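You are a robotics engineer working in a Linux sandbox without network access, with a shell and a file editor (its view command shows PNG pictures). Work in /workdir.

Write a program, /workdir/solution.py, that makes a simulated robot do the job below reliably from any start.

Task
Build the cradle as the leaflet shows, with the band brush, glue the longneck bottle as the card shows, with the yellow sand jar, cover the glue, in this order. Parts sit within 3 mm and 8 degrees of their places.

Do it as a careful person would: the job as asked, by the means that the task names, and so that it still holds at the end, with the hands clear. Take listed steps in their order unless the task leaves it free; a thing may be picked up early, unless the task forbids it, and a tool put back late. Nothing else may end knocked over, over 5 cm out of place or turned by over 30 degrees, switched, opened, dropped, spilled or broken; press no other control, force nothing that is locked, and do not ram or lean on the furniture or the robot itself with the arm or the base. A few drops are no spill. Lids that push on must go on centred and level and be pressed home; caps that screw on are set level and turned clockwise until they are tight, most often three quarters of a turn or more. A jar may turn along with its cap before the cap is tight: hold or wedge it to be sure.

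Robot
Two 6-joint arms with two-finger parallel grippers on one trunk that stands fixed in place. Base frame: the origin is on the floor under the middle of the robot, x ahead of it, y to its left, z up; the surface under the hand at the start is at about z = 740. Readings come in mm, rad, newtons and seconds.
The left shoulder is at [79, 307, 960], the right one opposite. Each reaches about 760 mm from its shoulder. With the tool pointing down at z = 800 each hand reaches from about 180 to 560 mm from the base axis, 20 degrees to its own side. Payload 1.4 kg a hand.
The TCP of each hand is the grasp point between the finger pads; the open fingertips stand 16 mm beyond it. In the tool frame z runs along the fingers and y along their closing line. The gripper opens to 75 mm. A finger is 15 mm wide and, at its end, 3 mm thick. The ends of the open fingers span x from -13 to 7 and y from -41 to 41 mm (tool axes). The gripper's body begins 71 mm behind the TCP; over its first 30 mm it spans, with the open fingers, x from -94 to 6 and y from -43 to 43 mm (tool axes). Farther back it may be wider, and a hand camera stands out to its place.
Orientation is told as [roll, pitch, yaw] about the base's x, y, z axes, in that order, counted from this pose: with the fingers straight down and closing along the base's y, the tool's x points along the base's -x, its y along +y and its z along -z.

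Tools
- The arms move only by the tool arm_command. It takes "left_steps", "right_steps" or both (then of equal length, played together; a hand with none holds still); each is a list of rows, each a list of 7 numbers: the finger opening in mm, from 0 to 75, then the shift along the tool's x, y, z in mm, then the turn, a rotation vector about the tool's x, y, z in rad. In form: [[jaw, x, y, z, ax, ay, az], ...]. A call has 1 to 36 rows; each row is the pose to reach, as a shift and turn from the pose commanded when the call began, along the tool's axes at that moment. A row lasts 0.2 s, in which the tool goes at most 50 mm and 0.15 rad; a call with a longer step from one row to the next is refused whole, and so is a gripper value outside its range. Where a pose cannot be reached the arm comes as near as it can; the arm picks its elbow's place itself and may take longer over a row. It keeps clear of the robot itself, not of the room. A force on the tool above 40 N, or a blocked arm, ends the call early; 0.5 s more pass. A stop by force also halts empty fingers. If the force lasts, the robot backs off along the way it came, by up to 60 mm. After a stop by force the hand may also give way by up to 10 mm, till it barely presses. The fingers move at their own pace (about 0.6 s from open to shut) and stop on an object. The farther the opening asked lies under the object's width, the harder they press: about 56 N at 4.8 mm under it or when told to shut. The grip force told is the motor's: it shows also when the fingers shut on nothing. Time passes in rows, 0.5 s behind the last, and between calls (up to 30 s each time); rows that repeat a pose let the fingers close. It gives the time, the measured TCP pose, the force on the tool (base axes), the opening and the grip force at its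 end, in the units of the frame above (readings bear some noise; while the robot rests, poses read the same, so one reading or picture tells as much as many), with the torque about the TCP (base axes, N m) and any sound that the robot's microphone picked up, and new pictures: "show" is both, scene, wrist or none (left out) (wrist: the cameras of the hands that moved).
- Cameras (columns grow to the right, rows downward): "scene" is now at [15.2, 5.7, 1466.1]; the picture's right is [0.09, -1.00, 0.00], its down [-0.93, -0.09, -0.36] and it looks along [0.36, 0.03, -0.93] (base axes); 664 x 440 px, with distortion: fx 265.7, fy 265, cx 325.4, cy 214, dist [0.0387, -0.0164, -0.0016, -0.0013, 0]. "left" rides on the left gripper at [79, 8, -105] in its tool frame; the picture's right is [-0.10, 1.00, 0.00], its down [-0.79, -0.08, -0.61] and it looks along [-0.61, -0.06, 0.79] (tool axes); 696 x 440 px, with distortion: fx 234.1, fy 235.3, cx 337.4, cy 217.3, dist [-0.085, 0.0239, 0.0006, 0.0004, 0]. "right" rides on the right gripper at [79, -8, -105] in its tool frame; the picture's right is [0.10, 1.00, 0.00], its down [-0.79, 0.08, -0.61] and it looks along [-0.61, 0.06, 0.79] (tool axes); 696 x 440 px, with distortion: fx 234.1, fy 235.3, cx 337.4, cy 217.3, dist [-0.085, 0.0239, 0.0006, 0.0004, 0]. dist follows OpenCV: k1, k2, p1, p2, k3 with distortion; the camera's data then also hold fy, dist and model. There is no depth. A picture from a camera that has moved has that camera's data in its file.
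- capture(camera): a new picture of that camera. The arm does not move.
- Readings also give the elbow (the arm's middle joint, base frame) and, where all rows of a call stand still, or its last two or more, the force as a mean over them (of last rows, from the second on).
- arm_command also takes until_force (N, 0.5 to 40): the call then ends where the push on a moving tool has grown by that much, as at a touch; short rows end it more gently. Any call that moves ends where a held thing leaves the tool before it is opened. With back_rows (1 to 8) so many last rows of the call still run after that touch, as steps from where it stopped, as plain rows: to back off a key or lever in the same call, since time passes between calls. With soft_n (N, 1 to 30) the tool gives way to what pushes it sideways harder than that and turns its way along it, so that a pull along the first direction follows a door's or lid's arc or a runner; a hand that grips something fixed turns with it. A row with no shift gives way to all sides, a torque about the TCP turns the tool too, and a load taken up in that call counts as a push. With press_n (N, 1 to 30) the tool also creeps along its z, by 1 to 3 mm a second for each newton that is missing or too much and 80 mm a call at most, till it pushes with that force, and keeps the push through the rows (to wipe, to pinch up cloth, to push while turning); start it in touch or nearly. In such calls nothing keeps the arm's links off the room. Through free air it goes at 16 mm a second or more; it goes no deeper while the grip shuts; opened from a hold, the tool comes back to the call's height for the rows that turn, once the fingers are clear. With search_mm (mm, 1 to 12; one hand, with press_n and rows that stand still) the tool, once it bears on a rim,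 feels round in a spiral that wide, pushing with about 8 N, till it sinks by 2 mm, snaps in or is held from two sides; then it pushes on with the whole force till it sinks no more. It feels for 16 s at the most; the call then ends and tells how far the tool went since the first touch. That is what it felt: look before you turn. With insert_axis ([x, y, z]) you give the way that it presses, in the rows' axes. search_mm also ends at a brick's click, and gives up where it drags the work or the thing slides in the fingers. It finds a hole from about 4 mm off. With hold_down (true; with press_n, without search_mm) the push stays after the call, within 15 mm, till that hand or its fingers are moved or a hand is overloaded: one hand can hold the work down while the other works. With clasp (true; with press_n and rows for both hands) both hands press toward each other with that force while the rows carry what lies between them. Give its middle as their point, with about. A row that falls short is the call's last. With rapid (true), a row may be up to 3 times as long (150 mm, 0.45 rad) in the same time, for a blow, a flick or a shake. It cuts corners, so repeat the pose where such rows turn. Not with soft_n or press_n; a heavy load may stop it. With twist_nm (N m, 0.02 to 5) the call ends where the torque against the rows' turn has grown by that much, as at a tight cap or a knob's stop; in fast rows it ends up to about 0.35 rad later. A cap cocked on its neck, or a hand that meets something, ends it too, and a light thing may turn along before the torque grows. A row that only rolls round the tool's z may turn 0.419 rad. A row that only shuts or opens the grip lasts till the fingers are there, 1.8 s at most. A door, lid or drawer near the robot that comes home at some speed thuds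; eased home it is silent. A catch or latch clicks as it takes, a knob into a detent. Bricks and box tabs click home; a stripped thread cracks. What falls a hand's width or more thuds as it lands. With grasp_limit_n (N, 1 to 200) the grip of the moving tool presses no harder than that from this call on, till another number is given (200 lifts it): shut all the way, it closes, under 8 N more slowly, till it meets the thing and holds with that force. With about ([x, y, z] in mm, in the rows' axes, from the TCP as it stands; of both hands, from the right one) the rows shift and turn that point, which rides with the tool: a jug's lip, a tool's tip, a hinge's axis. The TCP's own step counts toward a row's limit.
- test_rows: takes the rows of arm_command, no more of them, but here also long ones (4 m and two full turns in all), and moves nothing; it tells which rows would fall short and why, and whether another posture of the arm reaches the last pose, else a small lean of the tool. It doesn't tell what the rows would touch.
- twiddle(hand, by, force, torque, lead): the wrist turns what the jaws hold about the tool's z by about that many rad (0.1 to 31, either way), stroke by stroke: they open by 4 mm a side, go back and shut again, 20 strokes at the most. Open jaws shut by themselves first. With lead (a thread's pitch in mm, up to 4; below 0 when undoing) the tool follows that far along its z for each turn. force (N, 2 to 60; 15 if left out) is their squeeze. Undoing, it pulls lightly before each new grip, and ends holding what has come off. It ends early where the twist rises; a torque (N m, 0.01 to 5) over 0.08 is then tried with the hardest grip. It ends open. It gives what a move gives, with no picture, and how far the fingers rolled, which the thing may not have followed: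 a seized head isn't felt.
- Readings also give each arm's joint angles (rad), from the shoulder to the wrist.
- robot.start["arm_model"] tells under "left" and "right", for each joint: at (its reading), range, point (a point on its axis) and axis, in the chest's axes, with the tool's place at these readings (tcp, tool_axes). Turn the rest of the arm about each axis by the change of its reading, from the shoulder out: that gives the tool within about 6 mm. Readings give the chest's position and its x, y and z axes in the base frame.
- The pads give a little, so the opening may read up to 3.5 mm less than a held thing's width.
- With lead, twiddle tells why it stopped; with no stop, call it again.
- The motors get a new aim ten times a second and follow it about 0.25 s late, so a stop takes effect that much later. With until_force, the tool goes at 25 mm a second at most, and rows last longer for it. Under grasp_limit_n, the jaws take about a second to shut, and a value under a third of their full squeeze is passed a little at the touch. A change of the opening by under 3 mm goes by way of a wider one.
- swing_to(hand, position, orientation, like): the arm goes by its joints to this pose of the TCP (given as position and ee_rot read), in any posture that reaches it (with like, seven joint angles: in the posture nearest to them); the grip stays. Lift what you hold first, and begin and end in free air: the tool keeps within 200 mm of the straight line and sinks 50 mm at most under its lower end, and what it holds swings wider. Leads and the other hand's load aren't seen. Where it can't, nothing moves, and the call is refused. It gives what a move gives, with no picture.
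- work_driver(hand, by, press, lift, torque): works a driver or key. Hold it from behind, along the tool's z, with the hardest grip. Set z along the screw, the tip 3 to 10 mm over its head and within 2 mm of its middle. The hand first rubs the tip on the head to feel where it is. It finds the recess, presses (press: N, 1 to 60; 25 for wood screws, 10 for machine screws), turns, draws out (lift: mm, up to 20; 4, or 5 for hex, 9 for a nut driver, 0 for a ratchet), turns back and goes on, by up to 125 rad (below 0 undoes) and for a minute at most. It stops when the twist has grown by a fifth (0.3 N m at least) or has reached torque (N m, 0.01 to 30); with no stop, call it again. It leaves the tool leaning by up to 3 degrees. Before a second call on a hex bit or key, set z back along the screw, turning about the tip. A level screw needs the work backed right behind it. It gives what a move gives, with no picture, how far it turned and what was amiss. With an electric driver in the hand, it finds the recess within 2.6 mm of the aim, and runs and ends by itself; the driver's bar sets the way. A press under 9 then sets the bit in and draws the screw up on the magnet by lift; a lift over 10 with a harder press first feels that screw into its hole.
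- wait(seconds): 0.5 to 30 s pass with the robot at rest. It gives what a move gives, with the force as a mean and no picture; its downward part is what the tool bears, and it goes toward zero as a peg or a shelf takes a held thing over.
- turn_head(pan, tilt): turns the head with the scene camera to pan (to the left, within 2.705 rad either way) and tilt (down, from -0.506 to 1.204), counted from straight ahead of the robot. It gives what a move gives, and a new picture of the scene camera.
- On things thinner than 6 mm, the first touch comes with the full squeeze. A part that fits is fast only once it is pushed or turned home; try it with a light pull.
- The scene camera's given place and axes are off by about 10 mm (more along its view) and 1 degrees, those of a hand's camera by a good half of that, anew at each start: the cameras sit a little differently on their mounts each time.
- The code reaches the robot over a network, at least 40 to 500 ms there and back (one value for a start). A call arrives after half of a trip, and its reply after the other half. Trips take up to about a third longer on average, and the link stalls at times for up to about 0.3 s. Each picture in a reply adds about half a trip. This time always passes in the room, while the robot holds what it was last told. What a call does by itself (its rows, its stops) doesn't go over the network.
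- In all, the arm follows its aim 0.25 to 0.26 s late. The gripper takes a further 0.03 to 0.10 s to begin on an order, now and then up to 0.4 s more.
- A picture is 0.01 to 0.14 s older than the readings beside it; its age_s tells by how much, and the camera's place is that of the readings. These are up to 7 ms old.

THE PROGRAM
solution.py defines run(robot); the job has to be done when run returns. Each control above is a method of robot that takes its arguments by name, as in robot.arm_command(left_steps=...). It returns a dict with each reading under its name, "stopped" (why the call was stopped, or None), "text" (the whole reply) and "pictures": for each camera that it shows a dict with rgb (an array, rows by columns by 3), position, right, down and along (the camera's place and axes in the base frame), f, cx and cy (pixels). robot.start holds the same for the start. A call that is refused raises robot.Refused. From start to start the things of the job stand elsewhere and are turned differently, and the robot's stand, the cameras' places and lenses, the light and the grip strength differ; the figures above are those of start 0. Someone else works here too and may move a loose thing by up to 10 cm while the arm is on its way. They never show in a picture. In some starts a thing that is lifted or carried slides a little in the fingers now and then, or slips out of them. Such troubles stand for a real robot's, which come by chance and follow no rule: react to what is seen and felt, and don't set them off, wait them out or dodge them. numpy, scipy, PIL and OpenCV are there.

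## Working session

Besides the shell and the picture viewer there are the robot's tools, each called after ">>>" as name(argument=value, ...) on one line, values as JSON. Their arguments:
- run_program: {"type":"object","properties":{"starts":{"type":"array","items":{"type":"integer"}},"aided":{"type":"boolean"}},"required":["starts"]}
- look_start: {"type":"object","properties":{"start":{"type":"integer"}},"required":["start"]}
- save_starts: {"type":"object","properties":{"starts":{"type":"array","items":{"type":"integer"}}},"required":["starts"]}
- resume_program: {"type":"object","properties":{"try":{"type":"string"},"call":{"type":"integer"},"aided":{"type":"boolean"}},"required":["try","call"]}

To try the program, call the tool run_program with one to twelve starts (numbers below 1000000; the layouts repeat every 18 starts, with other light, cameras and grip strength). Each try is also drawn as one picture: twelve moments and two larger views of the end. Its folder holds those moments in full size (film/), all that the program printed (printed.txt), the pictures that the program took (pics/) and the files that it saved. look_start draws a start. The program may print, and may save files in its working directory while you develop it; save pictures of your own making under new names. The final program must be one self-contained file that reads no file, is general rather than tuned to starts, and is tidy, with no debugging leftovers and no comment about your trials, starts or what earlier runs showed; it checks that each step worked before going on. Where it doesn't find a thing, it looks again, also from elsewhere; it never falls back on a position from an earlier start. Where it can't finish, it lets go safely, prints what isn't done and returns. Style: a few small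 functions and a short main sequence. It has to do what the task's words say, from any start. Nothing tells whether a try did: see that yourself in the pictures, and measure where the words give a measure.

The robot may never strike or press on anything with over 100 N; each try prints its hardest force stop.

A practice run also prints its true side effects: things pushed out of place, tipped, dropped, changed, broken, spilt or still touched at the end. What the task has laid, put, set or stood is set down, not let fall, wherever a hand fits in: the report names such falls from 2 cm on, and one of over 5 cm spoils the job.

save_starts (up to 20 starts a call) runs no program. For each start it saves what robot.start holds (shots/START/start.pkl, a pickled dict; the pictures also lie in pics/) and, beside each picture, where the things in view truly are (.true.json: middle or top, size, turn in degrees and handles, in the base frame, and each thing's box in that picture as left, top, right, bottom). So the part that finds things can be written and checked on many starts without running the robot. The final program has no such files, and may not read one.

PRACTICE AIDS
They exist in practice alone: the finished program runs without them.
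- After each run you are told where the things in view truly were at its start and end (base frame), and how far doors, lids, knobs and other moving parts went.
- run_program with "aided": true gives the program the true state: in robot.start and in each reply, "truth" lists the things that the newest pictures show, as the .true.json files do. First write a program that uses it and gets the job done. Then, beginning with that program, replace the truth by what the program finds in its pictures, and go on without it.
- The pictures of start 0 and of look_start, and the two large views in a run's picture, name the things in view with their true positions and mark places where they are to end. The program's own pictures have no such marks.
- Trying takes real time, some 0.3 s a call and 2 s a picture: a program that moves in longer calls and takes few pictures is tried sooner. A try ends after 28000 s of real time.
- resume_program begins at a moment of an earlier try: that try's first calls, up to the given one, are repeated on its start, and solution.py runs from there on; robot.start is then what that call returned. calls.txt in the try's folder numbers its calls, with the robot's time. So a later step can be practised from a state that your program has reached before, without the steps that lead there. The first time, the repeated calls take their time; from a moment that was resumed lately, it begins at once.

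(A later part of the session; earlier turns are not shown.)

```bash
cd /workdir; cat src/i_build.py src/j_glue.py src/k_main.py
```

```text
# ---------------------------------------------------------------- building the cradle

ROLLER_WAY = [shift(z=27), shift(-4, 0, 27) @ ry(6), shift(-4, 0, 19) @ ry(6), shift(1, 0, 19) @ ry(6), shift(1, 0, 15), shift(z=15)]
BOTTLE_WAY = [shift(4, 0, 22), shift(4, 0, 8), shift(2, 0, 6)]
BOTTLE_SEAT = shift(-128.6, 0, 53)
CRANK_SEAT = shift(213.3)
CRANK_PLACE = BOTTLE_SEAT @ CRANK_SEAT
CRANK_PLAY = np.array([2, 0.4, 0.4, 0.2, 0.005, 0.005])
BOTTLE_HOLDS = [grip for x in (30, 45, 60, 75, 90) for lean in (15, 25, 35)
                for grip in grips(shift(x), 60, [0], [-lean], ALL_ROUND, cost=(x + 40 - 2 * lean) / 12)]


def cradle_parts(bench):
    """The leaflet's steps 2 to 6: each part, its seat in the bed, and how it goes in."""
    return [(bench.cheeks[0], shift(-117.6, 0, -10), sink, (0, 34.5, 0)),
            (bench.cheeks[1], shift(-24.6, 0, -10), sink, (0, 34.5, 0)),
            (bench.rollers[1], shift(-71.1, -24, 19.7), lay, ROLLER_WAY),
            (bench.rollers[0], shift(-71.1, 24, 19.7), lay, ROLLER_WAY),
            (bench.pan, shift(42.1, 0, -10), sink, (31, 52, 0)),
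            (bench.stop, shift(-136.6, 0, -10), sink, (0, 15.5, 0)),
            (bench.fork, shift(89.1, 0, -10), sink, (0, 23.7, 0)),
            (bench.guard, shift(42.1, 62.1, -10) @ rz(90), sink, (0, 37, 0)),
            (bench.bottle, BOTTLE_SEAT, lay, BOTTLE_WAY)]


def on_table(bed):
    return shift(*bed.place[:2], TABLE + 16) @ rz(heading(bed.pose[:, 0]))


def bed_way(arm, goal):
    """Poses of the held bed from where it is to the goal, as low over the table as the other things allow."""
    bed, space = arm.held, Space(arm)
    start, rim = np.r_[bed.place[:2], heading(bed.pose[:, 0])], BED.points[BED.points[:, 2] < -1]
    turns = wrapped(heading(goal[:, 0]) - start[2])
    for attempt in range(900):
        lift = (4, 20, 36)[attempt // 300]
        corners = np.linspace(start, np.r_[goal[:2, 3], start[2] + turns - attempt % 2 * np.copysign(360, turns)], 5)
        corners[1:-1] += (RANDOM.normal(size=3) + 0.5 * RANDOM.normal(size=(3, 3))) * (40, 20, 15) * min(1, attempt % 300 / 40)
        poses = [shift(x, y, TABLE + 16 + lift) @ rz(yaw) for x, y, yaw in resample(corners, range(5), np.linspace(0, 4, 41))]
        if all(arm.solve(pose @ inv(bed.local)) is not None and space.distances(apply(pose, rim)).min() > min(lift - 1, 8)
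               for pose in poses[2:]):
            print('   bed way', attempt)  # DEBUG
            return poses
    raise NoWay("no room to turn the bed")


def bed_stage(bench):
    """The pose nearest to its site that the bed can be brought to in one grip."""
    bed, free = bench.bed, Space(bench.left, [bench.bed, bench.table])
    turns = wrapped(heading(bed.pose[:, 0]) - heading(bench.site[:, 0]))
    goals = [(0, bench.site)] + [(10 + 10 * abs(share - 0.5) + np.hypot(x, y) / 20, shift(x, y) @ bench.site @ rz(share * turns))
                                 for share in np.arange(0.2, 0.85, 0.1) for x in (-30, 0, 30) for y in (-30, 0, 30)]

    def strain(goal):
        return min(cheapest(*gripping(arm, bed, bed.grips, placing(arm, bed, goal[None], 45), 45))[0] for arm in bench.arms)

    return easiest([goal for goal in goals if room_at(bench, free, bed, goal[1]) > 3], strain, "turn the bed")


def move_bed(bench, goal):
    bed = bench.bed
    arm = fetch(bench, bed, [goal], 45)
    try:
        arm.slide(*[pose @ inv(bed.local) for pose in bed_way(arm, goal)], pace=0.5)
    finally:
        arm.press(on_table(bed) @ inv(bed.local), (0, 0, 0), -4 * UP)
        bed.assume(None, on_table(bed), spread(4, 0.05, 0.02, 2))
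        bed.lost = True
        let_go(arm)
    if not arm.look().fit(bed):
        raise lose(bed)
    bed.lost = False


def sink(arm, bed, seat, half):
    """Sets the held part's foot, of this half size, into its slot: one corner first, then along to the slot's end, then down."""
    thing = arm.held
    camera, grip = apply(inv(thing.pose), [arm.camera.place, arm.tool.place])
    way = np.sign(np.where(abs(grip) > 25, -grip, camera) * half)
    corner, axes = way * half, (bed.pose @ seat)[:3, :3]
    slopes = way * 5 / (2 * np.array(half) - 5) / DEG
    tilt = shift(*corner) @ rx(-slopes[1]) @ ry(slopes[0]) @ shift(*-corner)

    def goal(height, inset=0, tilt=tilt):
        return bed.pose @ seat @ shift(*(height * UP - inset * way)) @ tilt @ inv(thing.local)

    def press(pose, forces, point, height):
        for force, shake in zip(forces, (None, 4 * axes[:, 0], 4 * axes[:, 0])):
            arm.press(pose, apply(thing.local, (0, 0, 0)), axes @ force, shake)
            print('   press', height, apply(inv(bed.pose @ seat) @ thing.pose, point) - point, rel(bed.pose @ seat, thing.pose))  # DEBUG
            if apply(inv(bed.pose @ seat) @ thing.pose, point)[2] < height:
                break

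    arm.slide(goal(17, 5))
    measure(arm, bed)
    arm.trim(goal(14, 5), apply(thing.local, corner))
    print('   trim', rel(goal(14, 5) @ thing.local, thing.pose))  # DEBUG
    press(goal(4, 5), [-1.5 * UP] * 2, corner, 7)
    press(goal(3, -1), [push * way - 1.5 * UP for push in (1.5, 2.3, 3.3)], np.zeros(3), 3.2 + 2.3 * way @ way)
    press(goal(0, 0, np.eye(4)), [push * way - 2.5 * UP for push in (0.5, 0.5, 2)], np.zeros(3), 2)


def lay(arm, bed, seat, way):
    """Lays the held round thing into its bearings, by way of these offsets along the bed's axes."""
    thing, middle = arm.held, seat[:3, 3]

    def goal(offset=np.eye(4)):
        return bed.pose @ shift(*middle) @ offset @ shift(*-middle) @ seat @ inv(thing.local)

    arm.slide(goal(way[0]))
    measure(arm, bed)
    arm.trim(goal(way[0]))
    arm.slide(*map(goal, way[1:]), pace=0.06)
    arm.trim(goal(way[-1]))
    print('   trim', rel(goal(way[-1]) @ thing.local, thing.pose))  # DEBUG
    arm.slide(goal(), pace=0.06)
    if (inv(bed.pose) @ thing.pose)[2, 3] > middle[2] + 3:
        arm.press(goal(), (0, 0, 0), -1.5 * UP)
    print('   down', rel(goal() @ thing.local, thing.pose))  # DEBUG


def sits(thing, seat, within):
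    """Whether the thing is this close to its seat, in any of its twin poses."""
    ends = thing.solid.points * ((1, 0, 0) if len(thing.twins) > 2 else 1)
    return norm(apply(thing.pose, ends) - apply(seat, ends), axis=1).mean() < within


def set_part(bench, thing, seat, put, how):
    """Puts a part into its seat in the bed and checks that it sits."""
    bed, lift = bench.bed, 55 if thing is bench.bottle else 38
    glance(bench)
    seats = seat @ thing.twins
    arm = fetch(bench, thing, bed.pose @ seats, lift)
    seat = bring(arm, bed, seats, shift(4, 0, lift))
    measure(arm, bed)
    put(arm, bed, seat, how)
    if not sits(thing, bed.pose @ seat, 6):
        raise Trouble(f"the {thing.name} did not go home")
    release(arm, bed)
    pictures = [arm.other.look(), arm.look()]
    refit(bed, pictures, spread(3, 0.1, 0.1, 1))
    thing.assume(bed, seat, spread(0.5, 0.3, 1, 0.5))
    if not (refit(thing, pictures, spread(3, 5, 4, 3), bed) and sits(thing, bed.pose @ seat, 3)):
        raise lose(thing)
    print('   sits', rel(bed.pose @ seat, thing.pose))  # DEBUG


def press_crank(arm, bottle, seat):
    """Pushes the held crank into the bottle, which the other hand holds against it; tells if it clicked and stayed."""
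    crank, holder, axis = arm.held, arm.other, bottle.pose[:3, 0]
    tip, sounds = crank.local[:3, 3], ""

    def goal(out):
        return bottle.pose @ shift(out) @ seat @ inv(crank.local)

    arm.slide(goal(17), pace=0.06)
    arm.trim(goal(17), tip, axis, 0.5)
    print('   trim', rel(bottle.pose @ seat, crank.pose))  # DEBUG
    arm.slide(goal(4), pace=0.05)
    print('   in', rel(bottle.pose @ seat, crank.pose))  # DEBUG
    home, hold = arm.straight(goal(0), goal(0))[-1:] * 3, [holder.angles] * 3
    for force in np.arange(2, 13, 1.5):
        if (inv(bottle.pose @ seat) @ crank.pose)[0, 3] > 14 - force:
            break
        reply = arm.send(arm.steps(home, (tip, -force * axis)), holder.steps(hold, ((0, 0, 0), min(force, 8) * axis - 3 * UP)))
        print('   push', force, rel(bottle.pose @ seat, crank.pose))  # DEBUG
        sounds += reply.get("heard") or ""
        if "snap" in sounds or reply["stopped"]:
            break
    sounds += arm.send(arm.steps([arm.angles] * 3), holder.steps([holder.angles] * 3)).get("heard") or ""
    return sounds.rfind("snap") > sounds.rfind("pop")


def plug_in(bench):
    """Brings the crank to the bottle's mouth and presses it in till it clicks."""
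    bed, bottle, crank, seats = bench.bed, bench.bottle, bench.crank, CRANK_SEAT @ ROLLED
    glance(bench)
    arm = fetch(bench, crank, bottle.pose @ seats)
    seat = bring(arm, bottle, seats, shift(35))
    measure(arm, bed)
    arm.slide(bottle.pose @ shift(24) @ seat @ inv(crank.local))
    measure(arm, bed)
    grasp(arm.other, bottle, BOTTLE_HOLDS)
    for _ in range(3):
        measure(arm, bottle)
        if press_crank(arm, bottle, seat):
            break
        arm.slide(bottle.pose @ shift(24) @ seat @ inv(crank.local))
    else:
        raise Trouble("the crank did not click")
    crank.assume(bed, CRANK_PLACE @ rx(roll_of(inv(bed.pose) @ crank.pose)), CRANK_PLAY)
    let_go(arm)
    let_go(arm.other)
    if not refit(crank, [arm.look()], 2 * CRANK_PLAY):
        raise lose(crank)


def set_crank(bench):
    bed, crank = bench.bed, bench.crank

    def place():
        return CRANK_PLACE @ rx(roll_of(inv(bed.pose) @ crank.pose))

    if bench.left.held or not sits(crank, bed.pose @ place(), 7):
        plug_in(bench)
    if not sits(crank, bed.pose @ place(), 7):
        raise lose(crank)
    crank.assume(bed, place(), CRANK_PLAY)
    bench.bottle.assume(crank, inv(CRANK_SEAT), spread(0.5, 0.3, 0.2, 0.2))
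# ---------------------------------------------------------------- turning the bottle

STROKE = 52


def at_knob(bed, crank_place, lean=8):
    return bed.pose @ shift(*apply(crank_place, (65, 27.2, 0))) @ rx(-lean) @ ry(25) @ DOWN


def crank_sweep(bed):
    """Poses that span what the hand goes through as it turns the crank."""
    return [at_knob(bed, CRANK_PLACE @ rx(roll), lean) for roll in (0, 90, 180, 270) for lean in (8, 8 + STROKE)]


def see_crank(bench):
    picture = bench.left.look()
    picture.fit(bench.bed, bench.fork, bench.pan)
    if not refit(bench.crank, [picture], np.array([3, 1, 1, 0.4, 0.01, 0.01])):
        raise Trouble("the crank is not where it was")
    print('   crank', rel(CRANK_PLACE, bench.crank.local), truth_in_bed(bench))  # DEBUG


def follow_knob(bench):
    """Places the crank by the hand that holds its knob."""
    place = inv(bench.bed.pose) @ bench.left.tool.pose @ inv(bench.knob_grip)
    bench.crank.assume(bench.bed, shift(place[0, 3], 0, CRANK_PLACE[2, 3]) @ rx(roll_of(place)), (1, 0.4, 0.4, 0.08, 0.005, 0.005))
    print('   follow', rel(CRANK_PLACE, place))  # DEBUG
    return place[0, 3] - CRANK_PLACE[0, 3]


def hold_knob(bench, creep=2.0):
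    """Pinches the crank's knob with the hand rolled back for a stroke, and pushes back a bottle that has crept."""
    arm, bed, crank = bench.left, bench.bed, bench.crank
    if arm.jaw > 0:
        arm.jaw = 32
        travel(arm, at_knob(bed, crank.local) @ shift(z=-35))
        see_crank(bench)
    arm.grip(26)
    arm.slide(at_knob(bed, crank.local), pace=0.6)
    see_crank(bench)
    arm.trim(at_knob(bed, crank.local), loose=arm.tool.pose[:3, 2], within=0.9)
    arm.grip(0, grasp_limit_n=15)
    if abs(arm.opening - 13) > 3:
        raise Trouble("missed the crank's knob")
    bench.knob_grip = inv(crank.pose) @ arm.tool.pose
    if follow_knob(bench) > creep:
        home = bed.pose @ CRANK_PLACE @ rx(roll_of(crank.local)) @ bench.knob_grip
        for force in (1, 2, 3, 4):
            arm.press(home, (0, 0, 0), -force * bed.pose[:3, 0])
            if follow_knob(bench) < 0.3:
                break
        arm.follow([arm.angles])


def leave_knob(bench):
    if bench.left.jaw == 0:
        let_go(bench.left, 35)


def cranking(bench, start, angle, rows):
    """The way that rolls the hand which holds the knob about the bottle's axis."""
    poses = [bench.bed.pose @ CRANK_PLACE @ rx(roll) @ bench.knob_grip for roll in start - np.linspace(0, angle, rows + 1)[1:]]
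    return np.array([bench.left.straight(pose, pose)[-1] for pose in poses])


def turn_bottle(bench):
    bench.left.follow(cranking(bench, roll_of(bench.crank.local), STROKE, 12), 0.5)
    follow_knob(bench)


def widest_gap(rolls):
    rolls = np.sort(np.mod(rolls, 360))
    return np.diff(rolls, append=rolls[0] + 360).max() if len(rolls) else 360


# ---------------------------------------------------------------- glue and sand

TIP = np.array([-91.5, 0, 0])
WHITE_LINE, BLUE_BAND = 153, 184.7
BAND_MIDDLE = (WHITE_LINE + BLUE_BAND) / 2
LINE = WHITE_LINE + 4, BLUE_BAND - 4
PORTIONS, LAST_TILT = 8, 130


def neck_top(bench, along):
    """The top of the bottle's neck at this length, in the bed's axes."""
    radius = np.interp(along, (152, 162, 184.7), (18, 17, 15.2))
    return apply(inv(bench.bed.pose) @ bench.bottle.pose, (along, 0, 0)) + radius * UP


def standing(yaw, lean):
    """The pose of the brush with its tip on the origin."""
    return rz(yaw) @ ry(lean - 90) @ shift(*-TIP)


def is_wet(picture, brush):
    """Whether the dark bristles are pale with glue."""
    share = picture.colour_share("pale", apply(brush.pose, np.linspace((-87, 0, 0), (-77, 0, 0), 12)))
    print('   bristles', share)  # DEBUG
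    return share > 0.4


def dip(arm, jar):
    brush, space = arm.held, Space(arm, [jar])

    def at(yaw, back, height, lean):
        return shift(*jar.place) @ rz(yaw) @ shift(-back, 0, height) @ standing(0, lean) @ inv(brush.local)

    yaw = easiest([(0, yaw) for yaw in ALL_ROUND], lambda yaw: space.strain(at(yaw, 25, 120, 30), at(yaw, 5, 52, 15)), "dip the brush")
    travel(arm, at(yaw, 25, 120, 30))
    picture = arm.look()
    if not refit(jar, [picture], spread(5, 0.1, 0.1, 0)):
        raise lose(jar)
    arm.slide(at(yaw, 0, 110, 15), at(yaw, 5, 52, 15))
    arm.slide(at(yaw, 0, 110, 15), at(yaw, 25, 120, 30))


def zigzag(bench, stance):
    """Draws the brush to and fro along the top of the band through one stroke of the crank, and learns how it drags."""
    arm, bed, brush, roll = bench.right, bench.bed, bench.brush, roll_of(bench.crank.local)

    def at(along, height=1):
        return bed.pose @ shift(*neck_top(bench, along) + height * UP) @ stance @ inv(brush.local)

    stops = [LINE[1] - 4, *LINE, *LINE]
    arm.slide(at(stops[0], 8), at(stops[0]), pace=0.15)
    for step, (start, end) in enumerate(zip(stops, stops[1:])):
        way, push = paced(arm.straight(at(start), at(start)) + arm.straight(at(start), at(end)), 0.08), bench.pushes[step % 2]
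        crank_way = cranking(bench, roll - step * STROKE / 4, STROKE / 4, len(way))
        if arm.send(arm.steps(way, (apply(brush.local, TIP), bed.pose[:3, :3] @ push)), bench.left.steps(crank_way))["stopped"]:
            raise Trouble("a stroke of the brush was stopped")
        follow_knob(bench)
        miss = neck_top(bench, end) - apply(inv(bed.pose) @ brush.pose, TIP)
        push[:2] = np.clip(push[:2] + (0.12, 0.02) * np.clip(miss[:2], -4, 4), (-2, -0.6), (2, 0.6))
        print('   stroke', end, -miss.round(1), push.round(2))  # DEBUG
        bench.glued.append(roll_of(bench.crank.local))
    arm.slide(at(stops[0], 8))


def glue_part(bench):
    """Dips the brush and glues as much of the band as one dip is good for."""
    bed, brush, top = bench.bed, bench.brush, shift(*neck_top(bench, BAND_MIDDLE))
    seats = [top @ standing(yaw, lean) for yaw in range(-50, -19, 10) for lean in (15, 22)]
    arm = fetch(bench, brush, bed.pose @ seats)
    dip(arm, bench.glue_jar)
    stance = inv(top) @ bring(arm, bed, seats, shift(z=22))
    if not is_wet(measure(arm, bed), brush):
        raise Trouble("the brush took no glue")
    for _ in range(2):
        hold_knob(bench)
        zigzag(bench, stance)
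    leave_knob(bench)


def glue_band(bench):
    """Glues the band all round, and lays the brush back on its rests."""
    arm, brush, tray = bench.right, bench.brush, bench.bottle_tray
    glance(bench)
    rests = BRUSH_REST @ brush.twins
    bench.left.sweep = [bench.left.straight(pose, pose)[0] for pose in crank_sweep(bench.bed)]
    if brush.parent not in (tray, arm.tool):
        put_down(fetch(bench, brush, tray.pose @ rests), tray, rests)
    while widest_gap(bench.glued) > 21:
        if len(bench.glued) > 80:
            raise Trouble("the bottle does not turn")
        glue_part(bench)
    if arm.held:
        put_down(arm, tray, rests)


def pouring(bench, way, tilt):
    """The pose of the sand jar that is tipped over the neck; `way` is the direction of the stream and the side of the lip."""
    lip = neck_top(bench, BAND_MIDDLE - 1) + (20 + 85 * max(0, np.cos((tilt - 10) * DEG))) * UP
    throw = 12 + 0.15 * max(0, tilt - 112)
    return bench.bed.pose @ shift(*lip) @ rz(way[0]) @ shift(-throw) @ ry(tilt) @ shift(-21.5, 0, -77.3) @ rz(way[1])


def pour_ways(bench, grip):
    """The options of pouring with the jar in this grip, and their strain."""
    space, ways = Space(bench.right, [bench.sand_jar], 46), itertools.product((-120, -105, -90, 90, 105, 120), ALL_ROUND)
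    options = [(cost + abs(way[0] - 90) / 40, way) for way in ways if (cost := slant(pouring(bench, way, 90) @ grip)) < 3]
    return options, lambda way: space.strain(*[pouring(bench, way, tilt) @ grip for tilt in (LAST_TILT, 100, 60, 25)])


def sand_in_pan(picture, pan):
    """The share of the pan's visible floor that is yellow."""
    floor, eye = apply(pan.pose, np.mgrid[-27:28:2, -48:49:2, 2:3].reshape(3, -1).T), picture.camera.place
    return picture.colour_share("yellow", floor[~hidden(floor - eye, pan.room.triangles(but=(pan, pan.parent)) - eye)])


def free_jar(bench):
    """Moves the sand jar if there is no room to grip it for pouring; returns the strain of pouring, by grip."""
    jar = bench.sand_jar
    park(bench.left)
    costs = {round(grip.pose[2, 2], 2): cheapest(*pour_ways(bench, grip.pose))[0] - grip.cost for grip in jar.grips[:2]}

    def onward(grip):
        return costs[round(grip.pose[2, 2], 2)]

    print('   costs', costs, cheapest(*gripping(bench.right, jar, jar.grips, any_way, 60))[0])  # DEBUG
    if cheapest(*gripping(bench.right, jar, jar.grips, onward, 60))[0] > min(costs.values()) + 12:
        move_aside(bench, jar)
    return onward


def pick_jar(bench):
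    jar = bench.sand_jar
    grasp(bench.right, jar, jar.grips, free_jar(bench), 60)
    bench.jar_home = jar.pose
    take(bench.right, jar, 60)


def pour_sand(bench):
    """Tips the jar over the band again and again, a little further each time, and turns the bottle on in between."""
    arm, jar = bench.right, bench.sand_jar
    if arm.held is not jar:
        pick_jar(bench)
    way = easiest(*pour_ways(bench, inv(jar.local)), "pour the sand")
    print('   way', way)  # DEBUG

    def at(tilt):
        return pouring(bench, way, tilt) @ inv(jar.local)

    def has_run():
        picture = arm.look()
        picture.fit(*bench.bed.with_load())
        if not refit(jar, [picture], SLIDE, arm.tool):
            raise Trouble("the sand jar is not seen in the hand")
        print('   sand', bench.tilt, sand_in_pan(picture, bench.pan), inv(jar.local)[:3, 3])  # DEBUG
        return sand_in_pan(picture, bench.pan) > 0.05

    travel(arm, at(25), 0.5)
    with contextlib.suppress(NoWay):
        face(bench.left, jar, bench.bed.pose[:3, 0])
    measure(arm, bench.bed)
    print('   jar', rel(np.eye(4), inv(jar.local)))  # DEBUG
    hold_knob(bench)
    while len(bench.sanded) < PORTIONS:
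        bench.tilt += 1.4 * 1.1 ** len(bench.sanded)
        if bench.tilt > LAST_TILT and not bench.sanded:
            raise Trouble("no sand comes out of the jar")
        arm.slide(*map(at, np.linspace(25, bench.tilt, 10)), pace=0.4)
        arm.rest(3)
        arm.slide(*map(at, np.linspace(bench.tilt, 25, 10)), pace=0.6)
        if has_run():
            bench.sanded.append(roll_of(bench.crank.local))
            turn_bottle(bench)
            hold_knob(bench)

# ---------------------------------------------------------------- the job

def choose_site(bench):
    """Where the cradle has room and both hands can work at it, and the loose things that are in the way there."""
    model = copy.deepcopy(bench, {id(bench.robot): bench.robot})
    left, bed, crank, loose = model.left, model.bed, model.crank, (bench.sand_jar, bench.crank, bench.pan)
    for part, seat, *_ in (*cradle_parts(model), (crank, CRANK_PLACE), (model.sand_jar, NOWHERE)):
        part.parent, part.local = bed, seat
    free, bare = Space(bench.left, [bench.bed, bench.table, *loose]), Space(left, bed.with_load(), 25)

    def in_the_way(site):
        return [thing for thing in loose if (abs(apply(inv(site) @ thing.pose, thing.solid.points)) < (168, 90, 99)).all(1).any()
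                or thing is bench.sand_jar and max(norm(thing.place - pose[:3, 3]) for pose in (site, bench.bed.pose)) < 195]

    def strain(site):
        bed.local = site
        cost = Space(left, [crank], 26).strain(*crank_sweep(bed))
        if cost < np.inf:
            cost += min(bare.strain(pose, up(38, pose), pose @ BACK) for pose in model.stop.pose @ [grip.pose for grip in model.stop.grips])
        if cost < np.inf:
            left.sweep = list(map(left.solve, crank_sweep(bed)))
            cost += placing(left, crank, crank.pose @ shift(35) @ ROLLED, 0)(crank.grips[0])
            cost += min(cheapest(*pour_ways(model, grip.pose))[0] for grip in model.sand_jar.grips[:2])
        print('     try', site[:2, 3], round(heading(site[:, 0])), round(cost, 1))  # DEBUG
        return max(1, cost - 7)

    sites = [shift(x, y, TABLE + 16) @ rz(yaw) for x in range(300, 451, 10) for y in range(-180, 141, 10) for yaw in range(38, 71, 4)]
    site = easiest([(30 / min(room, 30) + norm(site[:3, 3] - bench.bed.place) / 60 + 5 * len(in_the_way(site)), site)
                    for site in sites if (room := room_at(bench, free, bench.bed, site)) > 5], strain, "place the bed")
    print('   site', site[:2, 3], heading(site[:, 0]), room_at(bench, free, bench.bed, site), [t.name for t in in_the_way(site)])  # DEBUG
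    return site, in_the_way(site)


def set_bed(bench):
    """Turns the bed so that the crank will face the left hand, in stages if one grip will not do."""
    empty_hands(bench)
    glance(bench)
    bench.site, in_the_way = choose_site(bench)
    for thing in in_the_way:
        move_aside(bench, thing)
    for _ in range(3):
        move_bed(bench, bed_stage(bench))
        park(*bench.arms)
        if misfit(bench.bed, bench.bed.pose, bench.site) < 12:
            return
    raise Trouble("the bed has not come to its site")


def finish(bench):
    """Leaves the bottle against its stop, the jar in its place and the hands clear."""
    hold_knob(bench, creep=0.5)
    leave_knob(bench)
    see_crank(bench)
    if not sits(bench.bottle, bench.bed.pose @ BOTTLE_SEAT, 2.5):
        raise Trouble("the bottle does not sit in its place")
    empty_hands(bench)


def get_clear(bench):
    """Draws both hands back from their work, and sees what they still hold."""
    for arm in sorted(bench.arms, key=lambda arm: bool(arm.held)):
        thing, haven, arm.haven = arm.held, arm.haven, None
        away = haven is not None and norm(arm.tool.place - haven[:3, 3]) > 8
        arm.rest(3)
        if thing and arm.opening < 1.2:
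            thing.assume(None, shift(*thing.place[:2], TABLE) @ thing.rests[0], thing.slack)
            thing.lost, arm.held = True, None
        if arm.held:
            arm.slide(haven if away else arm.tool.pose)
            refit(thing, [arm.look()], 4 * SLIDE, arm.tool)
            thing.lost = False
        elif away:
            let_go(arm)
        arm.regain()
    park(*[arm for arm in bench.arms if not arm.held])


def empty_hands(bench):
    """Sets down what the hands hold: a tool in its place if that can be done, anything else aside."""
    for arm in bench.arms:
        with contextlib.suppress(NoWay):
            if arm.held is bench.brush:
                put_down(arm, bench.bottle_tray, BRUSH_REST @ ROLLED)
            if arm.held is bench.sand_jar and bench.jar_home is not None:
                put_down(arm, bench.table, [bench.jar_home @ rz(yaw) for yaw in (-15, 0, 15)])
        if arm.held:
            put_aside(bench, arm)
        park(arm)


def persist(bench, step, *arguments):
    """Does a step; after a trouble it gets clear, finds what is lost and tries again.  Tells if the step worked."""
    for attempt in range(6):
        try:
            if attempt > 0:
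                get_clear(bench)
            if attempt == 3:
                empty_hands(bench)
            for thing in bench.room.frames:
                if getattr(thing, "lost", False) and step is not empty_hands:
                    find(bench, thing)
            step(bench, *arguments)
            return True
        except (Trouble, bench.robot.Refused) as trouble:
            print("Trouble:", trouble)
            troubled(bench)  # DEBUG
    return False


def job(bench):
    return [("find the things", survey),
            ("lay out the bed", set_bed),
            *[(f"set the {part[0].name}", set_part, *part) for part in cradle_parts(bench)],
            ("press the crank in", set_crank),
            ("make room at the sand jar", free_jar),
            ("glue the band", glue_band),
            ("cover the glue with sand", pour_sand),
            ("clear up", finish)]


def run(robot):
    bench = Bench(robot)
    steps = job(bench)
    while steps and persist(bench, *steps[0][1:]):
        steps.pop(0)
    if steps:
        persist(bench, get_clear)
        persist(bench, empty_hands)
        print("Not done:", ", ".join(step[0] for step in steps))
```

```bash
cd /workdir; cat src/c_vision.py src/d_arm.py
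```

```text
# ---------------------------------------------------------------- what is known of the room

NOWHERE = shift(z=-5000)


def spread(xy, z, tilt, yaw):
    """Standard deviations of a pose, from mm and degrees."""
    return np.array([xy, xy, z, tilt * DEG, tilt * DEG, yaw * DEG])


class Room:
    """All frames, with the covariance of their errors."""

    def __init__(self):
        self.frames = []
        self.covariance = np.zeros((0, 0))

    def join(self, frame):
        self.frames.append(frame)
        self.covariance = np.pad(self.covariance, (0, 6))
        return slice(len(self.covariance) - 6, len(self.covariance))

    def triangles(self, but=()):
        return np.concatenate([apply(frame.pose, frame.solid.triangles) for frame in self.frames if frame not in but])

    def state(self):
        return [frame.local for frame in self.frames], self.covariance.copy()

    def restore(self, state, change=None):
        """Returns to a state, corrected by a change of all errors."""
        self.covariance = state[1].copy()
        for frame, local in zip(self.frames, state[0]):
            frame.local = local
            if change is not None:
                frame.correct(change[frame.rows])


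class Frame:
    """A thing or a camera, placed on its parent (on the floor without one)."""

    def __init__(self, room, name, solid=Solid()):
        self.room, self.name, self.solid, self.parent, self.local = room, name, solid, None, NOWHERE
        self.rows = room.join(self)

    @property
    def pose(self):
        return self.parent.pose @ self.local if self.parent else self.local

    @property
    def place(self):
        return self.pose[:3, 3]

    def correct(self, change):
        self.local = self.local @ from_step(change)

    def own_twists(self):
        pose = self.pose
        axes = pose[:3, :3]
        return np.block([[axes, np.cross(pose[:3, 3], axes.T).T], [np.zeros((3, 3)), axes]])

    def twists(self):
        """How each error in the room moves this frame."""
        twists = self.parent.twists() if self.parent else np.zeros((6, len(self.room.covariance)))
        twists[:, self.rows] += self.own_twists()
        return twists

    def doubt(self, deviations, about=None):
        """Allows for an unseen move, along the frame's own axes or those of another."""
        moves = (inv(self.own_twists()) @ about.own_twists() if about else np.eye(6)) * deviations
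        self.room.covariance[self.rows, self.rows] += moves @ moves.T

    def fade(self, keep, deviations):
        """Keeps only a share of what was known of a small passing error."""
        self.local = from_step(keep * to_step(self.local))
        self.room.covariance[self.rows] *= keep
        self.room.covariance[:, self.rows] *= keep
        self.doubt(deviations * np.sqrt(1 - keep ** 2))

    def assume(self, parent, local, deviations, about=None):
        """Forgets what was known of this frame."""
        self.parent, self.local = parent, local
        self.room.covariance[self.rows] = self.room.covariance[:, self.rows] = 0
        self.doubt(deviations, about)

    def attach(self, parent):
        """From now on the frame moves with another parent."""
        mix = np.eye(len(self.room.covariance))
        mix[self.rows] = inv(self.own_twists()) @ (self.twists() - (parent.twists() if parent else 0))
        self.room.covariance = mix @ self.room.covariance @ mix.T
        self.parent, self.local = parent, inv(parent.pose) @ self.pose if parent else self.pose


# ---------------------------------------------------------------- pictures

# Ranges of hue (degrees), saturation and value.
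COLOURS = {"red": ((-25, 8), (95, 255), (50, 255)), "brown": ((-6, 34), (32, 200), (50, 255)),
           "wood": ((22, 50), (45, 200), (70, 255)), "yellow": ((32, 66), (80, 255), (30, 255)),
           "green": ((60, 165), (80, 255), (20, 255)), "teal": ((165, 198), (80, 255), (60, 255)),
           "blue": ((196, 236), (28, 160), (100, 255)), "white": ((-60, 300), (0, 85), (115, 255)),
           "dark": ((-60, 300), (0, 70), (0, 150)), "grey": ((-60, 300), (0, 75), (40, 255)),
           "pale": ((-60, 300), (0, 115), (60, 255))}
TABLE_COLOUR = np.array([0.875, 1, 1.135])


def sample(image, spots):
    spots = np.float32(spots)
    return cv2.remap(image, spots[..., 0], spots[..., 1], cv2.INTER_LINEAR, borderMode=cv2.BORDER_REPLICATE)


def hidden(points, triangles):
    """Which points lie behind the triangles, all in a camera's axes."""
    a, b, c = triangles.transpose(1, 0, 2)
    normals = np.cross(b - a, c - a)
    offsets = (normals * a).sum(1)
    front = offsets < -1e-6
    rays = np.float32(points - 1.5 * unit(points))
    behind = rays @ np.float32(normals[front].T) < np.float32(offsets[front])
    for start, end in ((a, b), (b, c), (c, a)):
        behind &= rays @ np.float32(np.cross(start[front], end[front]).T) <= 0
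    return behind.any(1)


class Camera(Frame):
    """A camera; its colour cast is told from the blue table top in its first picture."""

    gains = None

    def true_colours(self, rgb):
        if self.gains is None:
            tones = np.float32(rgb[rgb.min(2) > 60])
            blueness = tones[:, 2] / tones[:, 0]
            table = np.median(tones[blueness >= np.percentile(blueness, 88)], 0)
            self.gains = np.clip(TABLE_COLOUR * table[1] / table, 0.9, 1.1) * np.clip(160 / table[1], 0.8, 1.3) ** 0.5
        return cv2.convertScaleAbs(rgb * self.gains)


class Picture:
    """A picture, to which the solids of things are fitted."""

    def __init__(self, camera, data):
        self.camera, self.room, self.rgb = camera, camera.room, data["rgb"]
        self.focus = np.float32([data["f"], data.get("fy", data["f"])])
        self.centre = np.float32([data["cx"], data["cy"]])
        self.lens = np.array(data.get("dist", np.zeros(5)), float)
        self.size = np.array(self.rgb.shape[1::-1])
        self.inside = np.pad(np.ones(self.size[::-1] - 8, bool), 4)
        tone = cv2.GaussianBlur(np.float32(self.rgb), (0, 0), 0.7)
        level = cv2.GaussianBlur(tone.mean(2), (0, 0), 5)[..., None] + 40
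        self.slopes = [cv2.Sobel(tone, -1, dx, 1 - dx, scale=1 / 8) / level for dx in (1, 0)]
        self.hsv = cv2.cvtColor(camera.true_colours(cv2.blur(self.rgb, (3, 3))), cv2.COLOR_RGB2HSV)
        self.maps, self.weakest_half = {}, 0

    def project(self, points):
        """Pixels of points in the camera's axes."""
        x, y, z = points.T
        depth = np.maximum(z, 0.4 * np.sqrt(x * x + y * y) + 1e-6)
        x, y = x / depth, y / depth
        (k1, k2, p1, p2, _), (fx, fy), (cx, cy) = self.lens.tolist(), self.focus, self.centre
        r2 = x * x + y * y
        gain = 1 + k1 * r2 + k2 * r2 * r2 + 2 * (p1 * y + p2 * x)
        return np.array([(x * gain + p2 * r2) * fx + cx, (y * gain + p1 * r2) * fy + cy]).T

    def pixels(self, points):
        pose = self.camera.pose.astype(points.dtype)
        return self.project(np.tensordot(pose[:3, :3].T, (points - pose[:3, 3]).T, 1).T)

    def index(self, pixels):
        """Where pixels lie in a flattened map of the picture; those outside fall on its blank border."""
        columns, rows = (np.int32(np.clip(pixels[..., axis] + 0.5, 0, int(self.size[axis]) - 1)) for axis in (0, 1))
        return rows * int(self.size[0]) + columns

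    def rays(self, pixels):
        """The lines of sight of these pixels, scaled to rise by one."""
        flat = cv2.undistortPoints(((pixels - self.centre) / self.focus)[:, None], np.eye(3), self.lens)[:, 0]
        rays = np.c_[flat, np.ones(len(flat))] @ self.camera.pose[:3, :3].T
        return rays / np.minimum(rays[:, 2:], -0.01)

    def mask(self, colour):
        if colour not in self.maps:
            hue, saturation, value = cv2.split(np.float32(self.hsv))
            tones = (2 * hue + 60) % 360 - 60, saturation, value
            within = np.all([(low <= tone) & (tone <= high) for tone, (low, high) in zip(tones, COLOURS[colour])], 0)
            self.maps[colour] = within & self.inside & (colour == "blue" or ~self.mask("blue"))
        return self.maps[colour]

    def colour_share(self, colour, points):
        """The share of the points, over their last axis, that show this colour."""
        return self.mask(colour).take(self.index(self.pixels(points))).mean(-1)

    def shows(self, pixels):
        return ((pixels > 3) & (pixels < self.size - 4)).all(-1)

    def in_view(self, thing):
        """The share of a thing that is in the picture and not behind something else."""
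        eye, points = self.camera.place, apply(thing.pose, thing.solid.points) + (0, 0, 8)
        return (self.shows(self.pixels(points)) & ~hidden(points - eye, self.room.triangles(but=thing.with_load()) - eye)).mean()

    def outline(self, thing, triangles, count=220):
        """Points on the visible edges of a thing and the edges' directions, in its own axes."""
        seen = inv(self.camera.pose) @ thing.pose
        edges = thing.solid.edges
        facing = (edges[:, 2:] * unit(inv(seen)[:3, 3] - edges[:, :2].mean(1))[:, None]).sum(2)
        edges = edges[(facing.max(1) > 0) & ((facing.min(1) <= 0) | thing.solid.sharp & (facing.min(1) > 0.15))]
        lengths = norm(np.diff(self.project(apply(seen, edges[:, :2])), axis=1)[:, 0], axis=1) + 1e-9
        marks = np.arange(0.5, lengths.sum(), max(2.0, lengths.sum() / count))
        which = np.searchsorted(lengths.cumsum(), marks)
        along = edges[which, 1] - edges[which, 0]
        points = edges[which, 1] - along * ((lengths.cumsum()[which] - marks) / lengths[which])[:, None]
        keep = self.shows(self.project(apply(seen, points)))
        keep[keep] = ~hidden(apply(seen, points[keep]), triangles)
        return points[keep], unit(along[keep])

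    def outlines(self, things):
        triangles = apply(inv(self.camera.pose), self.room.triangles())
        return [(thing, *self.outline(thing, triangles, 600 // len(things) + 60)) for thing in things]

    def linearise(self, outlines):
        """The outlines' pixels and normals, and how each error in the room moves the pixels."""
        parts, own = [], self.camera.twists()
        for thing, points, directions in outlines:
            pose = thing.pose
            points = apply(pose, points)
            pixels = self.pixels(points)
            slope = (self.pixels(points[:, None] + 0.01 * np.eye(3)) - pixels[:, None]).transpose(0, 2, 1) * 100
            tangents = unit(np.einsum("nij,nj->ni", slope, directions @ pose[:3, :3].T))
            moves = np.concatenate([slope, np.cross(points[:, None], slope)], 2) @ (thing.twists() - own)
            parts.append((pixels, tangents[:, ::-1] * [1, -1], moves))
        return [np.concatenate(part) for part in zip(*parts)]

    def edge_score(self, pixels, normals, blur):
        """How near the pixels lie to edges with these normals, as a mean over the last axis of points."""
        if 0 not in self.maps:
            gx, gy = self.slopes
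            xx, xy, yy = (np.einsum("ijk,ijk->ij", a, b) for a, b in ((gx, gx), (gx, gy), (gy, gy)))
            power = xx + yy + 0.02 ** 2
            self.maps[0] = [np.maximum(((xx - yy) * np.cos(a) + 2 * xy * np.sin(a)) / power - 0.5, 0) * 2
                            for a in np.float32(np.arange(8) * np.pi / 4)]
        if blur not in self.maps:
            wide = np.ones((int(blur) // 2 * 2 + 1,) * 2)
            self.maps[blur] = self.inside * [cv2.GaussianBlur(cv2.dilate(cv2.blur(m, (3, 3)), wide), (0, 0), 0.6 * blur)
                                             for m in self.maps[0]]
        way = np.int32(np.arctan2(normals[..., 1], normals[..., 0]) * (8 / np.pi) + 8.5) & 7
        return self.maps[blur].take(way * self.inside.size + self.index(pixels)).mean(-1)

    def search(self, outlines):
        """The likely change of the errors that lays the outlines best on edges, by annealed sampling."""
        pixels, normals, moves = (part[::len(part) // 150 + 1] for part in self.linearise(outlines))
        values, vectors = np.linalg.eigh(self.room.covariance)
        root = vectors * np.sqrt(np.maximum(values, 0))
        modes, sizes, mix = np.linalg.svd(moves.reshape(-1, len(root)) @ root, full_matrices=False)
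        reach = sizes / np.sqrt(len(pixels))
        n = int((reach > 0.7).sum())
        if n == 0:
            return np.zeros(len(root))
        modes = np.float32(modes[:, :n] * sizes[:n]).T
        tries = RANDOM.normal(size=(3000, n)) * np.minimum(1.2, np.linspace(0, 4, 3000))[:, None]
        for blur in [b for b in (8, 8, 4, 4, 4, 2, 2, 2, 1, 1) if b <= max(2, reach[0])]:
            spots = np.float32(pixels) + (np.float32(tries) @ modes).reshape(len(tries), -1, 2)
            scores = self.edge_score(spots, normals, blur) - 0.003 * (tries ** 2).sum(1)
            best = tries[np.argsort(-scores)[:30]]
            jitter = RANDOM.normal(size=(720, n)) * np.minimum(0.5, 0.6 * blur / reach[:n]) * RANDOM.random((720, 1))
            tries = np.r_[best, np.repeat(best, 24, 0) + jitter]
        return root @ mix[:n].T @ tries[0]

    def nearest_edges(self, pixels, normals, reach):
        """How far along each normal the most likely edge lies, and how clear it is (0 to 1)."""
        steps = np.arange(-2 * reach - 1, 2 * reach + 1.1, 0.5)
        gx, gy = (sample(s, pixels[:, None] + steps[:, None] * normals[:, None]) for s in self.slopes)
        nx, ny = normals.T[:, :, None, None]
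        across, along = norm(gx * nx + gy * ny, axis=2), norm(gx * ny - gy * nx, axis=2)
        low, mid, high = across[:, :-2], across[:, 1:-1], across[:, 2:]
        clear = mid ** 2 / (mid ** 2 + 0.025 ** 2) * ((mid >= low) & (mid > high) & (mid > 1.8 * along[:, 1:-1]))
        pick = np.arange(len(pixels)), np.argmax(clear * np.exp(-0.5 * (steps[1:-1] / reach) ** 2), 1)
        peak = np.maximum(across - 0.6 * mid[pick][:, None], 0) * (abs(steps - steps[1:-1][pick[1], None]) < 1.1)
        return (peak @ steps) / (peak.sum(1) + 1e-9), clear[pick]

    def fit(self, *things, need=0.35):
        """Corrects the room so that the things' edges meet the picture's, if the needed share of them does.

        Returns that share, or 0 with nothing changed, and notes the share in the weakest half of the outline.
        """
        before, outlines = self.room.state(), self.outlines(things)
        if sum(len(points) for _, points, _ in outlines) < 15:
            return 0.0
        change, covariance = self.search(outlines), before[1]
        for round_, reach in enumerate((3, 2, 1.5, 1.5, 1, 1)):
            self.room.restore(before, change)
            outlines = self.outlines(things) if round_ in (0, 3) else outlines
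            pixels, normals, moves = self.linearise(outlines)
            if len(pixels) < 15:
                self.room.restore(before)
                return 0.0
            gaps, clear = self.nearest_edges(pixels, normals, reach)
            rows = np.einsum("ni,nij->nj", normals, moves)
            weighted = rows.T * clear / (1 + (gaps / (0.6 * reach)) ** 2) ** 2
            after = covariance @ inv(np.eye(len(change)) + weighted @ rows @ covariance)
            change = after @ (weighted @ (gaps + rows @ change))
        hits = (clear > 0.3) & (abs(gaps) < 1)
        halves = (pixels - pixels.mean(0)) @ np.array([rz(way)[:2, 0] for way in range(0, 360, 45)]).T >= 0
        share, self.weakest_half = hits.mean(), min(hits[half].mean() for half in halves.T)
        self.last = pixels, gaps, clear, share  # DEBUG
        if share < need:
            self.room.restore(before)
            return 0.0
        self.room.restore((before[0], (after + after.T) / 2), change)
        return share

# ---------------------------------------------------------------- the arms

LINKS = [shift(*link) for link in ((0, 0, 60), (20, 0, 0), (0, 0, 264), (245, 0, 60), (0, 0, -74), (0, 0, 0))]
AXES = (2, 1, 1, 1, 0, 2)
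DOWN = ry(180)
UP = np.array([0, 0, 1.0])
WRIST = np.arange(6) > 2
FLANGE = shift(-44, 0, -166.3) @ DOWN
LOWEST = np.array([-2.5, -1.536, -1.15, -3.107, -1.536, -2.059])
HIGHEST = np.array([2.5, 2.059, 1.483, -0.035, 1.536, 2.059])
BACKLASH = np.array([4.7, 1.3, 1.3, 1.3, 1.3, 1.3]) / 1000
FRICTION = np.array([(4.3, 21, 12, 14, 15, 13), (4, 28, 20, 14, 15, 13)]) / 1000
STIFFNESS = np.array([80, 80, 80, 10, 10, 10]) * 1000.0
CAMERA_MOUNTS = {"left": (79, 8, -105, -0.497, -0.5475, 1.602), "right": (79, -8, -105, -0.5335, -0.4837, 1.4157)}
PASSING_ERROR = spread(0.9, 0.8, 0.15, 0.15)


def chain(angles):
    """The poses of the six joints and of the tool, from the arm's foot."""
    poses = [np.eye(4)]
    for link, axis, angle in zip(LINKS, AXES, angles):
        poses.append(poses[-1] @ link @ turn(axis, angle))
    return np.array(poses[1:] + [poses[-1] @ FLANGE])


def unchain(pose):
    """The joint angles that give the tool this pose, or None if it is too far."""
    wrist = inv(LINKS[0]) @ pose @ inv(FLANGE)
    swing = np.arctan2(wrist[1, 3], wrist[0, 3])
    wrist = turn(2, -swing) @ wrist
    pitch = np.arctan2(wrist[0, 2], wrist[2, 2])
    x, z = wrist[0, 3] - 20 + 74 * np.sin(pitch), wrist[2, 3] + 74 * np.cos(pitch)
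    upper, fore = 264, np.hypot(245, 60)
    cosine = (x * x + z * z - upper ** 2 - fore ** 2) / (2 * upper * fore)
    if abs(cosine) > 1:
        return None
    bend = np.arccos(cosine)
    shoulder, elbow = np.arctan2(x, z) - np.arctan2(fore * np.sin(bend), upper + fore * cosine), bend - np.arctan2(245, 60)
    return np.array([swing, shoulder, elbow, pitch - shoulder - elbow,
                     -np.arcsin(np.clip(wrist[1, 2], -1, 1)), np.arctan2(wrist[1, 0], wrist[1, 1])])


def rows_needed(way):
    """How many rows each step between these joint angles takes at full speed."""
    poses = np.array([chain(angles)[-1] for angles in way])
    turns = np.arccos(np.clip(((poses[1:, :3, :3] * poses[:-1, :3, :3]).sum((1, 2)) - 1) / 2, -1, 1))
    return np.max([norm(np.diff(poses[:, :3, 3], axis=0), axis=1) / 48, turns / 0.145,
                   abs(np.diff(way, axis=0)).max(1) / 0.25], 0) + 1e-9


def resample(way, marks, wanted):
    return np.array([np.interp(wanted, marks, joint) for joint in np.transpose(way)]).T


def paced(way, pace):
    """The way's joint angles row by row, easing in and out."""
    marks = np.r_[0, rows_needed(way).cumsum()]
    row = np.arange(int(marks[-1] / pace + min(3.0, 1 + 3 * marks[-1] / pace)))
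    steps = np.minimum(1, np.minimum(0.5 * (row + 1), 0.33 * (row[::-1] + 1)))
    return resample(way, marks, marks[-1] * steps.cumsum() / steps.sum())


class Joints(Frame):
    """The end of an arm; its `local` holds the errors of the joints' readings."""

    readings = np.zeros(6)

    @property
    def pose(self):
        return self.parent.pose @ chain(self.readings + self.local)[-1]

    def correct(self, change):
        self.local = self.local + change

    def own_twists(self, angles=None):
        poses = self.parent.pose @ chain(self.readings + self.local if angles is None else angles)
        axes = poses[range(6), :3, AXES]
        return np.c_[np.cross(poses[:6, :3, 3], axes), axes].T


class Arm:
    """Moves to true poses: it allows for the errors of the readings, for backlash, friction and load.

    Its `haven` is the pose in free air from which its present work began, its `sweep` the postures kept free for it.
    """

    def __init__(self, robot, room, name, side):
        self.robot, self.name, self.side = robot, name, side
        self.foot, self.joints = Frame(room, "foot"), Joints(room, "joints")
        self.tool, self.camera = Frame(room, "gripper"), Camera(room, "camera")
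        self.foot.assume(None, shift(60, 300 * side, 900) @ turn(1, -0.018), (10, 3, 4, 0.004, 0.007, 0.002))
        self.joints.assume(self.foot, np.array([0, 0, 0.01, 0, 0, 0]), (0.008, 0.008, 0.01, 0.05, 0.03, 0.04))
        self.tool.assume(self.joints, np.eye(4), PASSING_ERROR)
        self.camera.assume(self.tool, from_step(CAMERA_MOUNTS[name]), spread(3, 7, 0.5, 0.5))
        self.friction, self.held, self.haven, self.sweep = FRICTION.copy(), None, None, []
        self.note(robot.start, None)
        self.aim, self.jaw = self.motors, 75

    @property
    def angles(self):
        return self.joints.readings + self.joints.local

    def note(self, reply, rests):
        """Takes in the readings; `rests` are the joints' readings where each last turned back."""
        q, side = reply[self.name + "_joint angles"], self.side
        self.motors = np.array([-side * q[0], q[1], q[3] - np.pi / 2, q[4] - np.pi / 2, side * (q[5] - np.pi / 2), side * q[6]])
        readings = self.motors if rests is None else np.clip(rests, self.motors - BACKLASH, self.motors + BACKLASH)
        self.tool.fade(np.exp(-0.08 - norm(readings - self.joints.readings) / 0.3), PASSING_ERROR)
        self.joints.readings, self.reply = readings, reply
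        self.opening = reply[self.name + "_gripper_width"]
        self.tool.solid = gripper(self.opening)

    def solve(self, pose, margin=0.04):
        """The true joint angles for a pose of the tool, or None if it is out of reach."""
        angles = unchain(inv(self.foot.pose) @ pose @ inv(self.tool.local))
        return angles if angles is not None and self.leeway(angles) > margin else None

    def leeway(self, angles):
        motors = angles - self.joints.local
        return min((motors - LOWEST).min(), (HIGHEST - motors).min())

    def give(self, angles, push):
        """How far the joints yield to the held thing's weight and to a push (a point of the tool and a force)."""
        loads = [push] if push else []
        if self.held:
            loads.append((apply(self.held.local, self.held.middle), (0, 0, self.held.weight)))
        twists, pose = self.joints.own_twists(angles), self.foot.pose @ chain(angles)[-1]
        return sum((np.r_[force, np.cross(apply(pose, point), force)] for point, force in loads), np.zeros(6)) @ twists / STIFFNESS

    def steps(self, way, push=None):
        """The rows that lead the joints along a way of true angles."""
        at, self.rests, self.sense, aims = self.joints.readings, self.joints.readings, np.zeros(6), [self.aim]
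        for angles, ahead in zip(way, np.r_[way[1:], way[-1:]]):
            wanted = angles - self.joints.local + 0.6 * (ahead - angles) * WRIST
            moves = abs(wanted - at) > (0.001, 0.0015, 0.0015, 0.0005, 0.0005, 0.002)
            sense = np.where(moves, np.sign(wanted - at), self.sense)
            self.rests, self.sense, at = np.where(sense != self.sense, at, self.rests), sense, np.where(moves, wanted, at)
            friction = np.where(sense > 0, *self.friction)
            friction[1] += 6.5e-5 * (norm(chain(angles)[4, :2, 3]) - 400)
            self.wanted = at + sense * BACKLASH
            aims.append(self.wanted + sense * friction + self.give(angles, push))
        marks = np.r_[0, np.ceil(rows_needed(aims)).cumsum()]
        return np.clip(resample(aims, marks, np.arange(marks[-1]) + 1), LOWEST + 0.005, HIGHEST - 0.005)

    def rows(self, aims):
        origin = inv(chain(self.aim)[-1])
        return [[float(self.jaw), *to_step(origin @ chain(aim)[-1]).tolist()] for aim in aims]

    def send(self, aims, beside=None, **options):
        """Plays the motors' aims, and beside them those for the other arm."""
        plans = {self: aims} if beside is None else {self: aims, self.other: beside}
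        rows = np.arange(max(map(len, plans.values())))
        for part in np.split(rows, rows[36::36]):
            parts = {arm: np.take(plan, part, 0, mode="clip") for arm, plan in plans.items()}
            reply = self.robot.arm_command(**{arm.name + "_steps": arm.rows(parts[arm]) for arm in plans}, **options)
            for arm in plans:
                arm.aim = parts[arm][-1]
                arm.note(reply, arm.rests)
            if reply["stopped"] or "out of reach" in reply["text"]:
                for arm in plans:
                    arm.regain()
                break
        for arm in plans:
            arm.rests = arm.joints.readings
        return reply

    def regain(self):
        """After a call that ended by itself, aims the motors at where they stand."""
        self.aim = np.clip(self.motors, LOWEST + 0.005, HIGHEST - 0.005)
        pose = shift(60, 300 * self.side, 900) @ chain(self.aim)[-1] @ DOWN
        angles = Rotation.from_matrix(pose[:3, :3]).as_euler("xyz")
        with contextlib.suppress(self.robot.Refused):
            self.note(self.robot.swing_to(hand=self.name, position=pose[:3, 3].tolist(), orientation=angles.tolist()), self.rests)

    def follow(self, way, pace=0.8):
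        """Moves through free air, and learns the friction from how far the joints fall short."""
        reply = self.send(self.steps(paced([self.angles, *way], pace)))
        if reply["stopped"] or abs(self.wanted - self.motors).max() > 0.1:
            raise Trouble(reply["stopped"] or f"the {self.name} arm fell short")
        short = np.clip(self.sense * (self.wanted - self.motors), -0.005, 0.005)
        self.friction = np.clip(self.friction + 0.2 * short * [self.sense > 0, self.sense < 0], 0.5 * FRICTION, 1.5 * FRICTION)

    def straight(self, start, goal, margin=0.01):
        step = to_step(inv(start) @ goal)
        shares = np.linspace(0, 1, int(norm(step[:3]) / 10 + norm(step[3:]) / 0.08) + 2)[1:]
        way = [self.solve(start @ from_step(step * share), margin) for share in shares]
        if any(angles is None for angles in way):
            raise NoWay(f"a place is out of the {self.name} arm's reach")
        return way

    def slide(self, *goals, pace=0.25, margin=0.01):
        """Moves the tool in straight lines."""
        poses = [self.tool.pose, *goals]
        self.follow(sum((self.straight(a, b, margin) for a, b in zip(poses, goals)), []), pace)

    def slopes(self, point):
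        """How each joint moves a point of the tool and turns the tool."""
        twists = self.joints.own_twists()
        return np.r_[twists[:3] + np.cross(twists[3:].T, apply(self.tool.pose, point)).T, twists[3:]]

    def trim(self, goal, point=(0, 0, 0), loose=UP, within=0.6):
        """Brings a point of the tool close to its place (less so along `loose`), with the wrist alone where that will do."""
        weight = np.diag([1.0, 1, 1, 12, 12, 45]) - 0.75 * np.pad(np.outer(loose, loose), (0, 3))
        for _ in range(3):
            pose, slopes = self.tool.pose, weight @ self.slopes(point) * WRIST
            miss = weight @ np.r_[apply(goal, point) - apply(pose, point), to_step(goal @ inv(pose))[3:]]
            change = np.linalg.pinv(slopes) @ miss
            if norm(miss - slopes @ change) > 1.3 * within:
                self.slide(goal)
            elif norm(slopes @ change) > within:
                self.follow([self.angles + change])
            else:
                return

    def press(self, goal, point, force, shake=None, pace=0.06):
        """Moves into touch and pushes with a force; then the wrist may shake the point to and fro."""
        way = paced([self.angles, *self.straight(self.tool.pose, goal)], pace)
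        if shake is not None:
            phase = np.linspace(0, 5 * np.pi, 16)
            moves = np.c_[np.outer(np.sin(phase), shake[:2]), 0.015 * np.sin(0.8 * phase)] * np.linspace(0.3, 1, 16)[:, None]
            way = np.r_[way, way[-1] + moves @ np.linalg.pinv(self.slopes(point)[[0, 1, 5]] * WRIST).T]
        reply = self.send(self.steps(way, (point, force)))
        self.tool.doubt(spread(1.5, 1, 0.3, 0.3))
        return reply

    def rest(self, rows=1, **options):
        self.rests = self.joints.readings
        return self.send([self.aim] * rows, **options)

    def grip(self, opening, **options):
        self.jaw = opening
        self.rest(**options)

    def look(self):
        return Picture(self.camera, self.rest(show="wrist")["pictures"][self.name])
```

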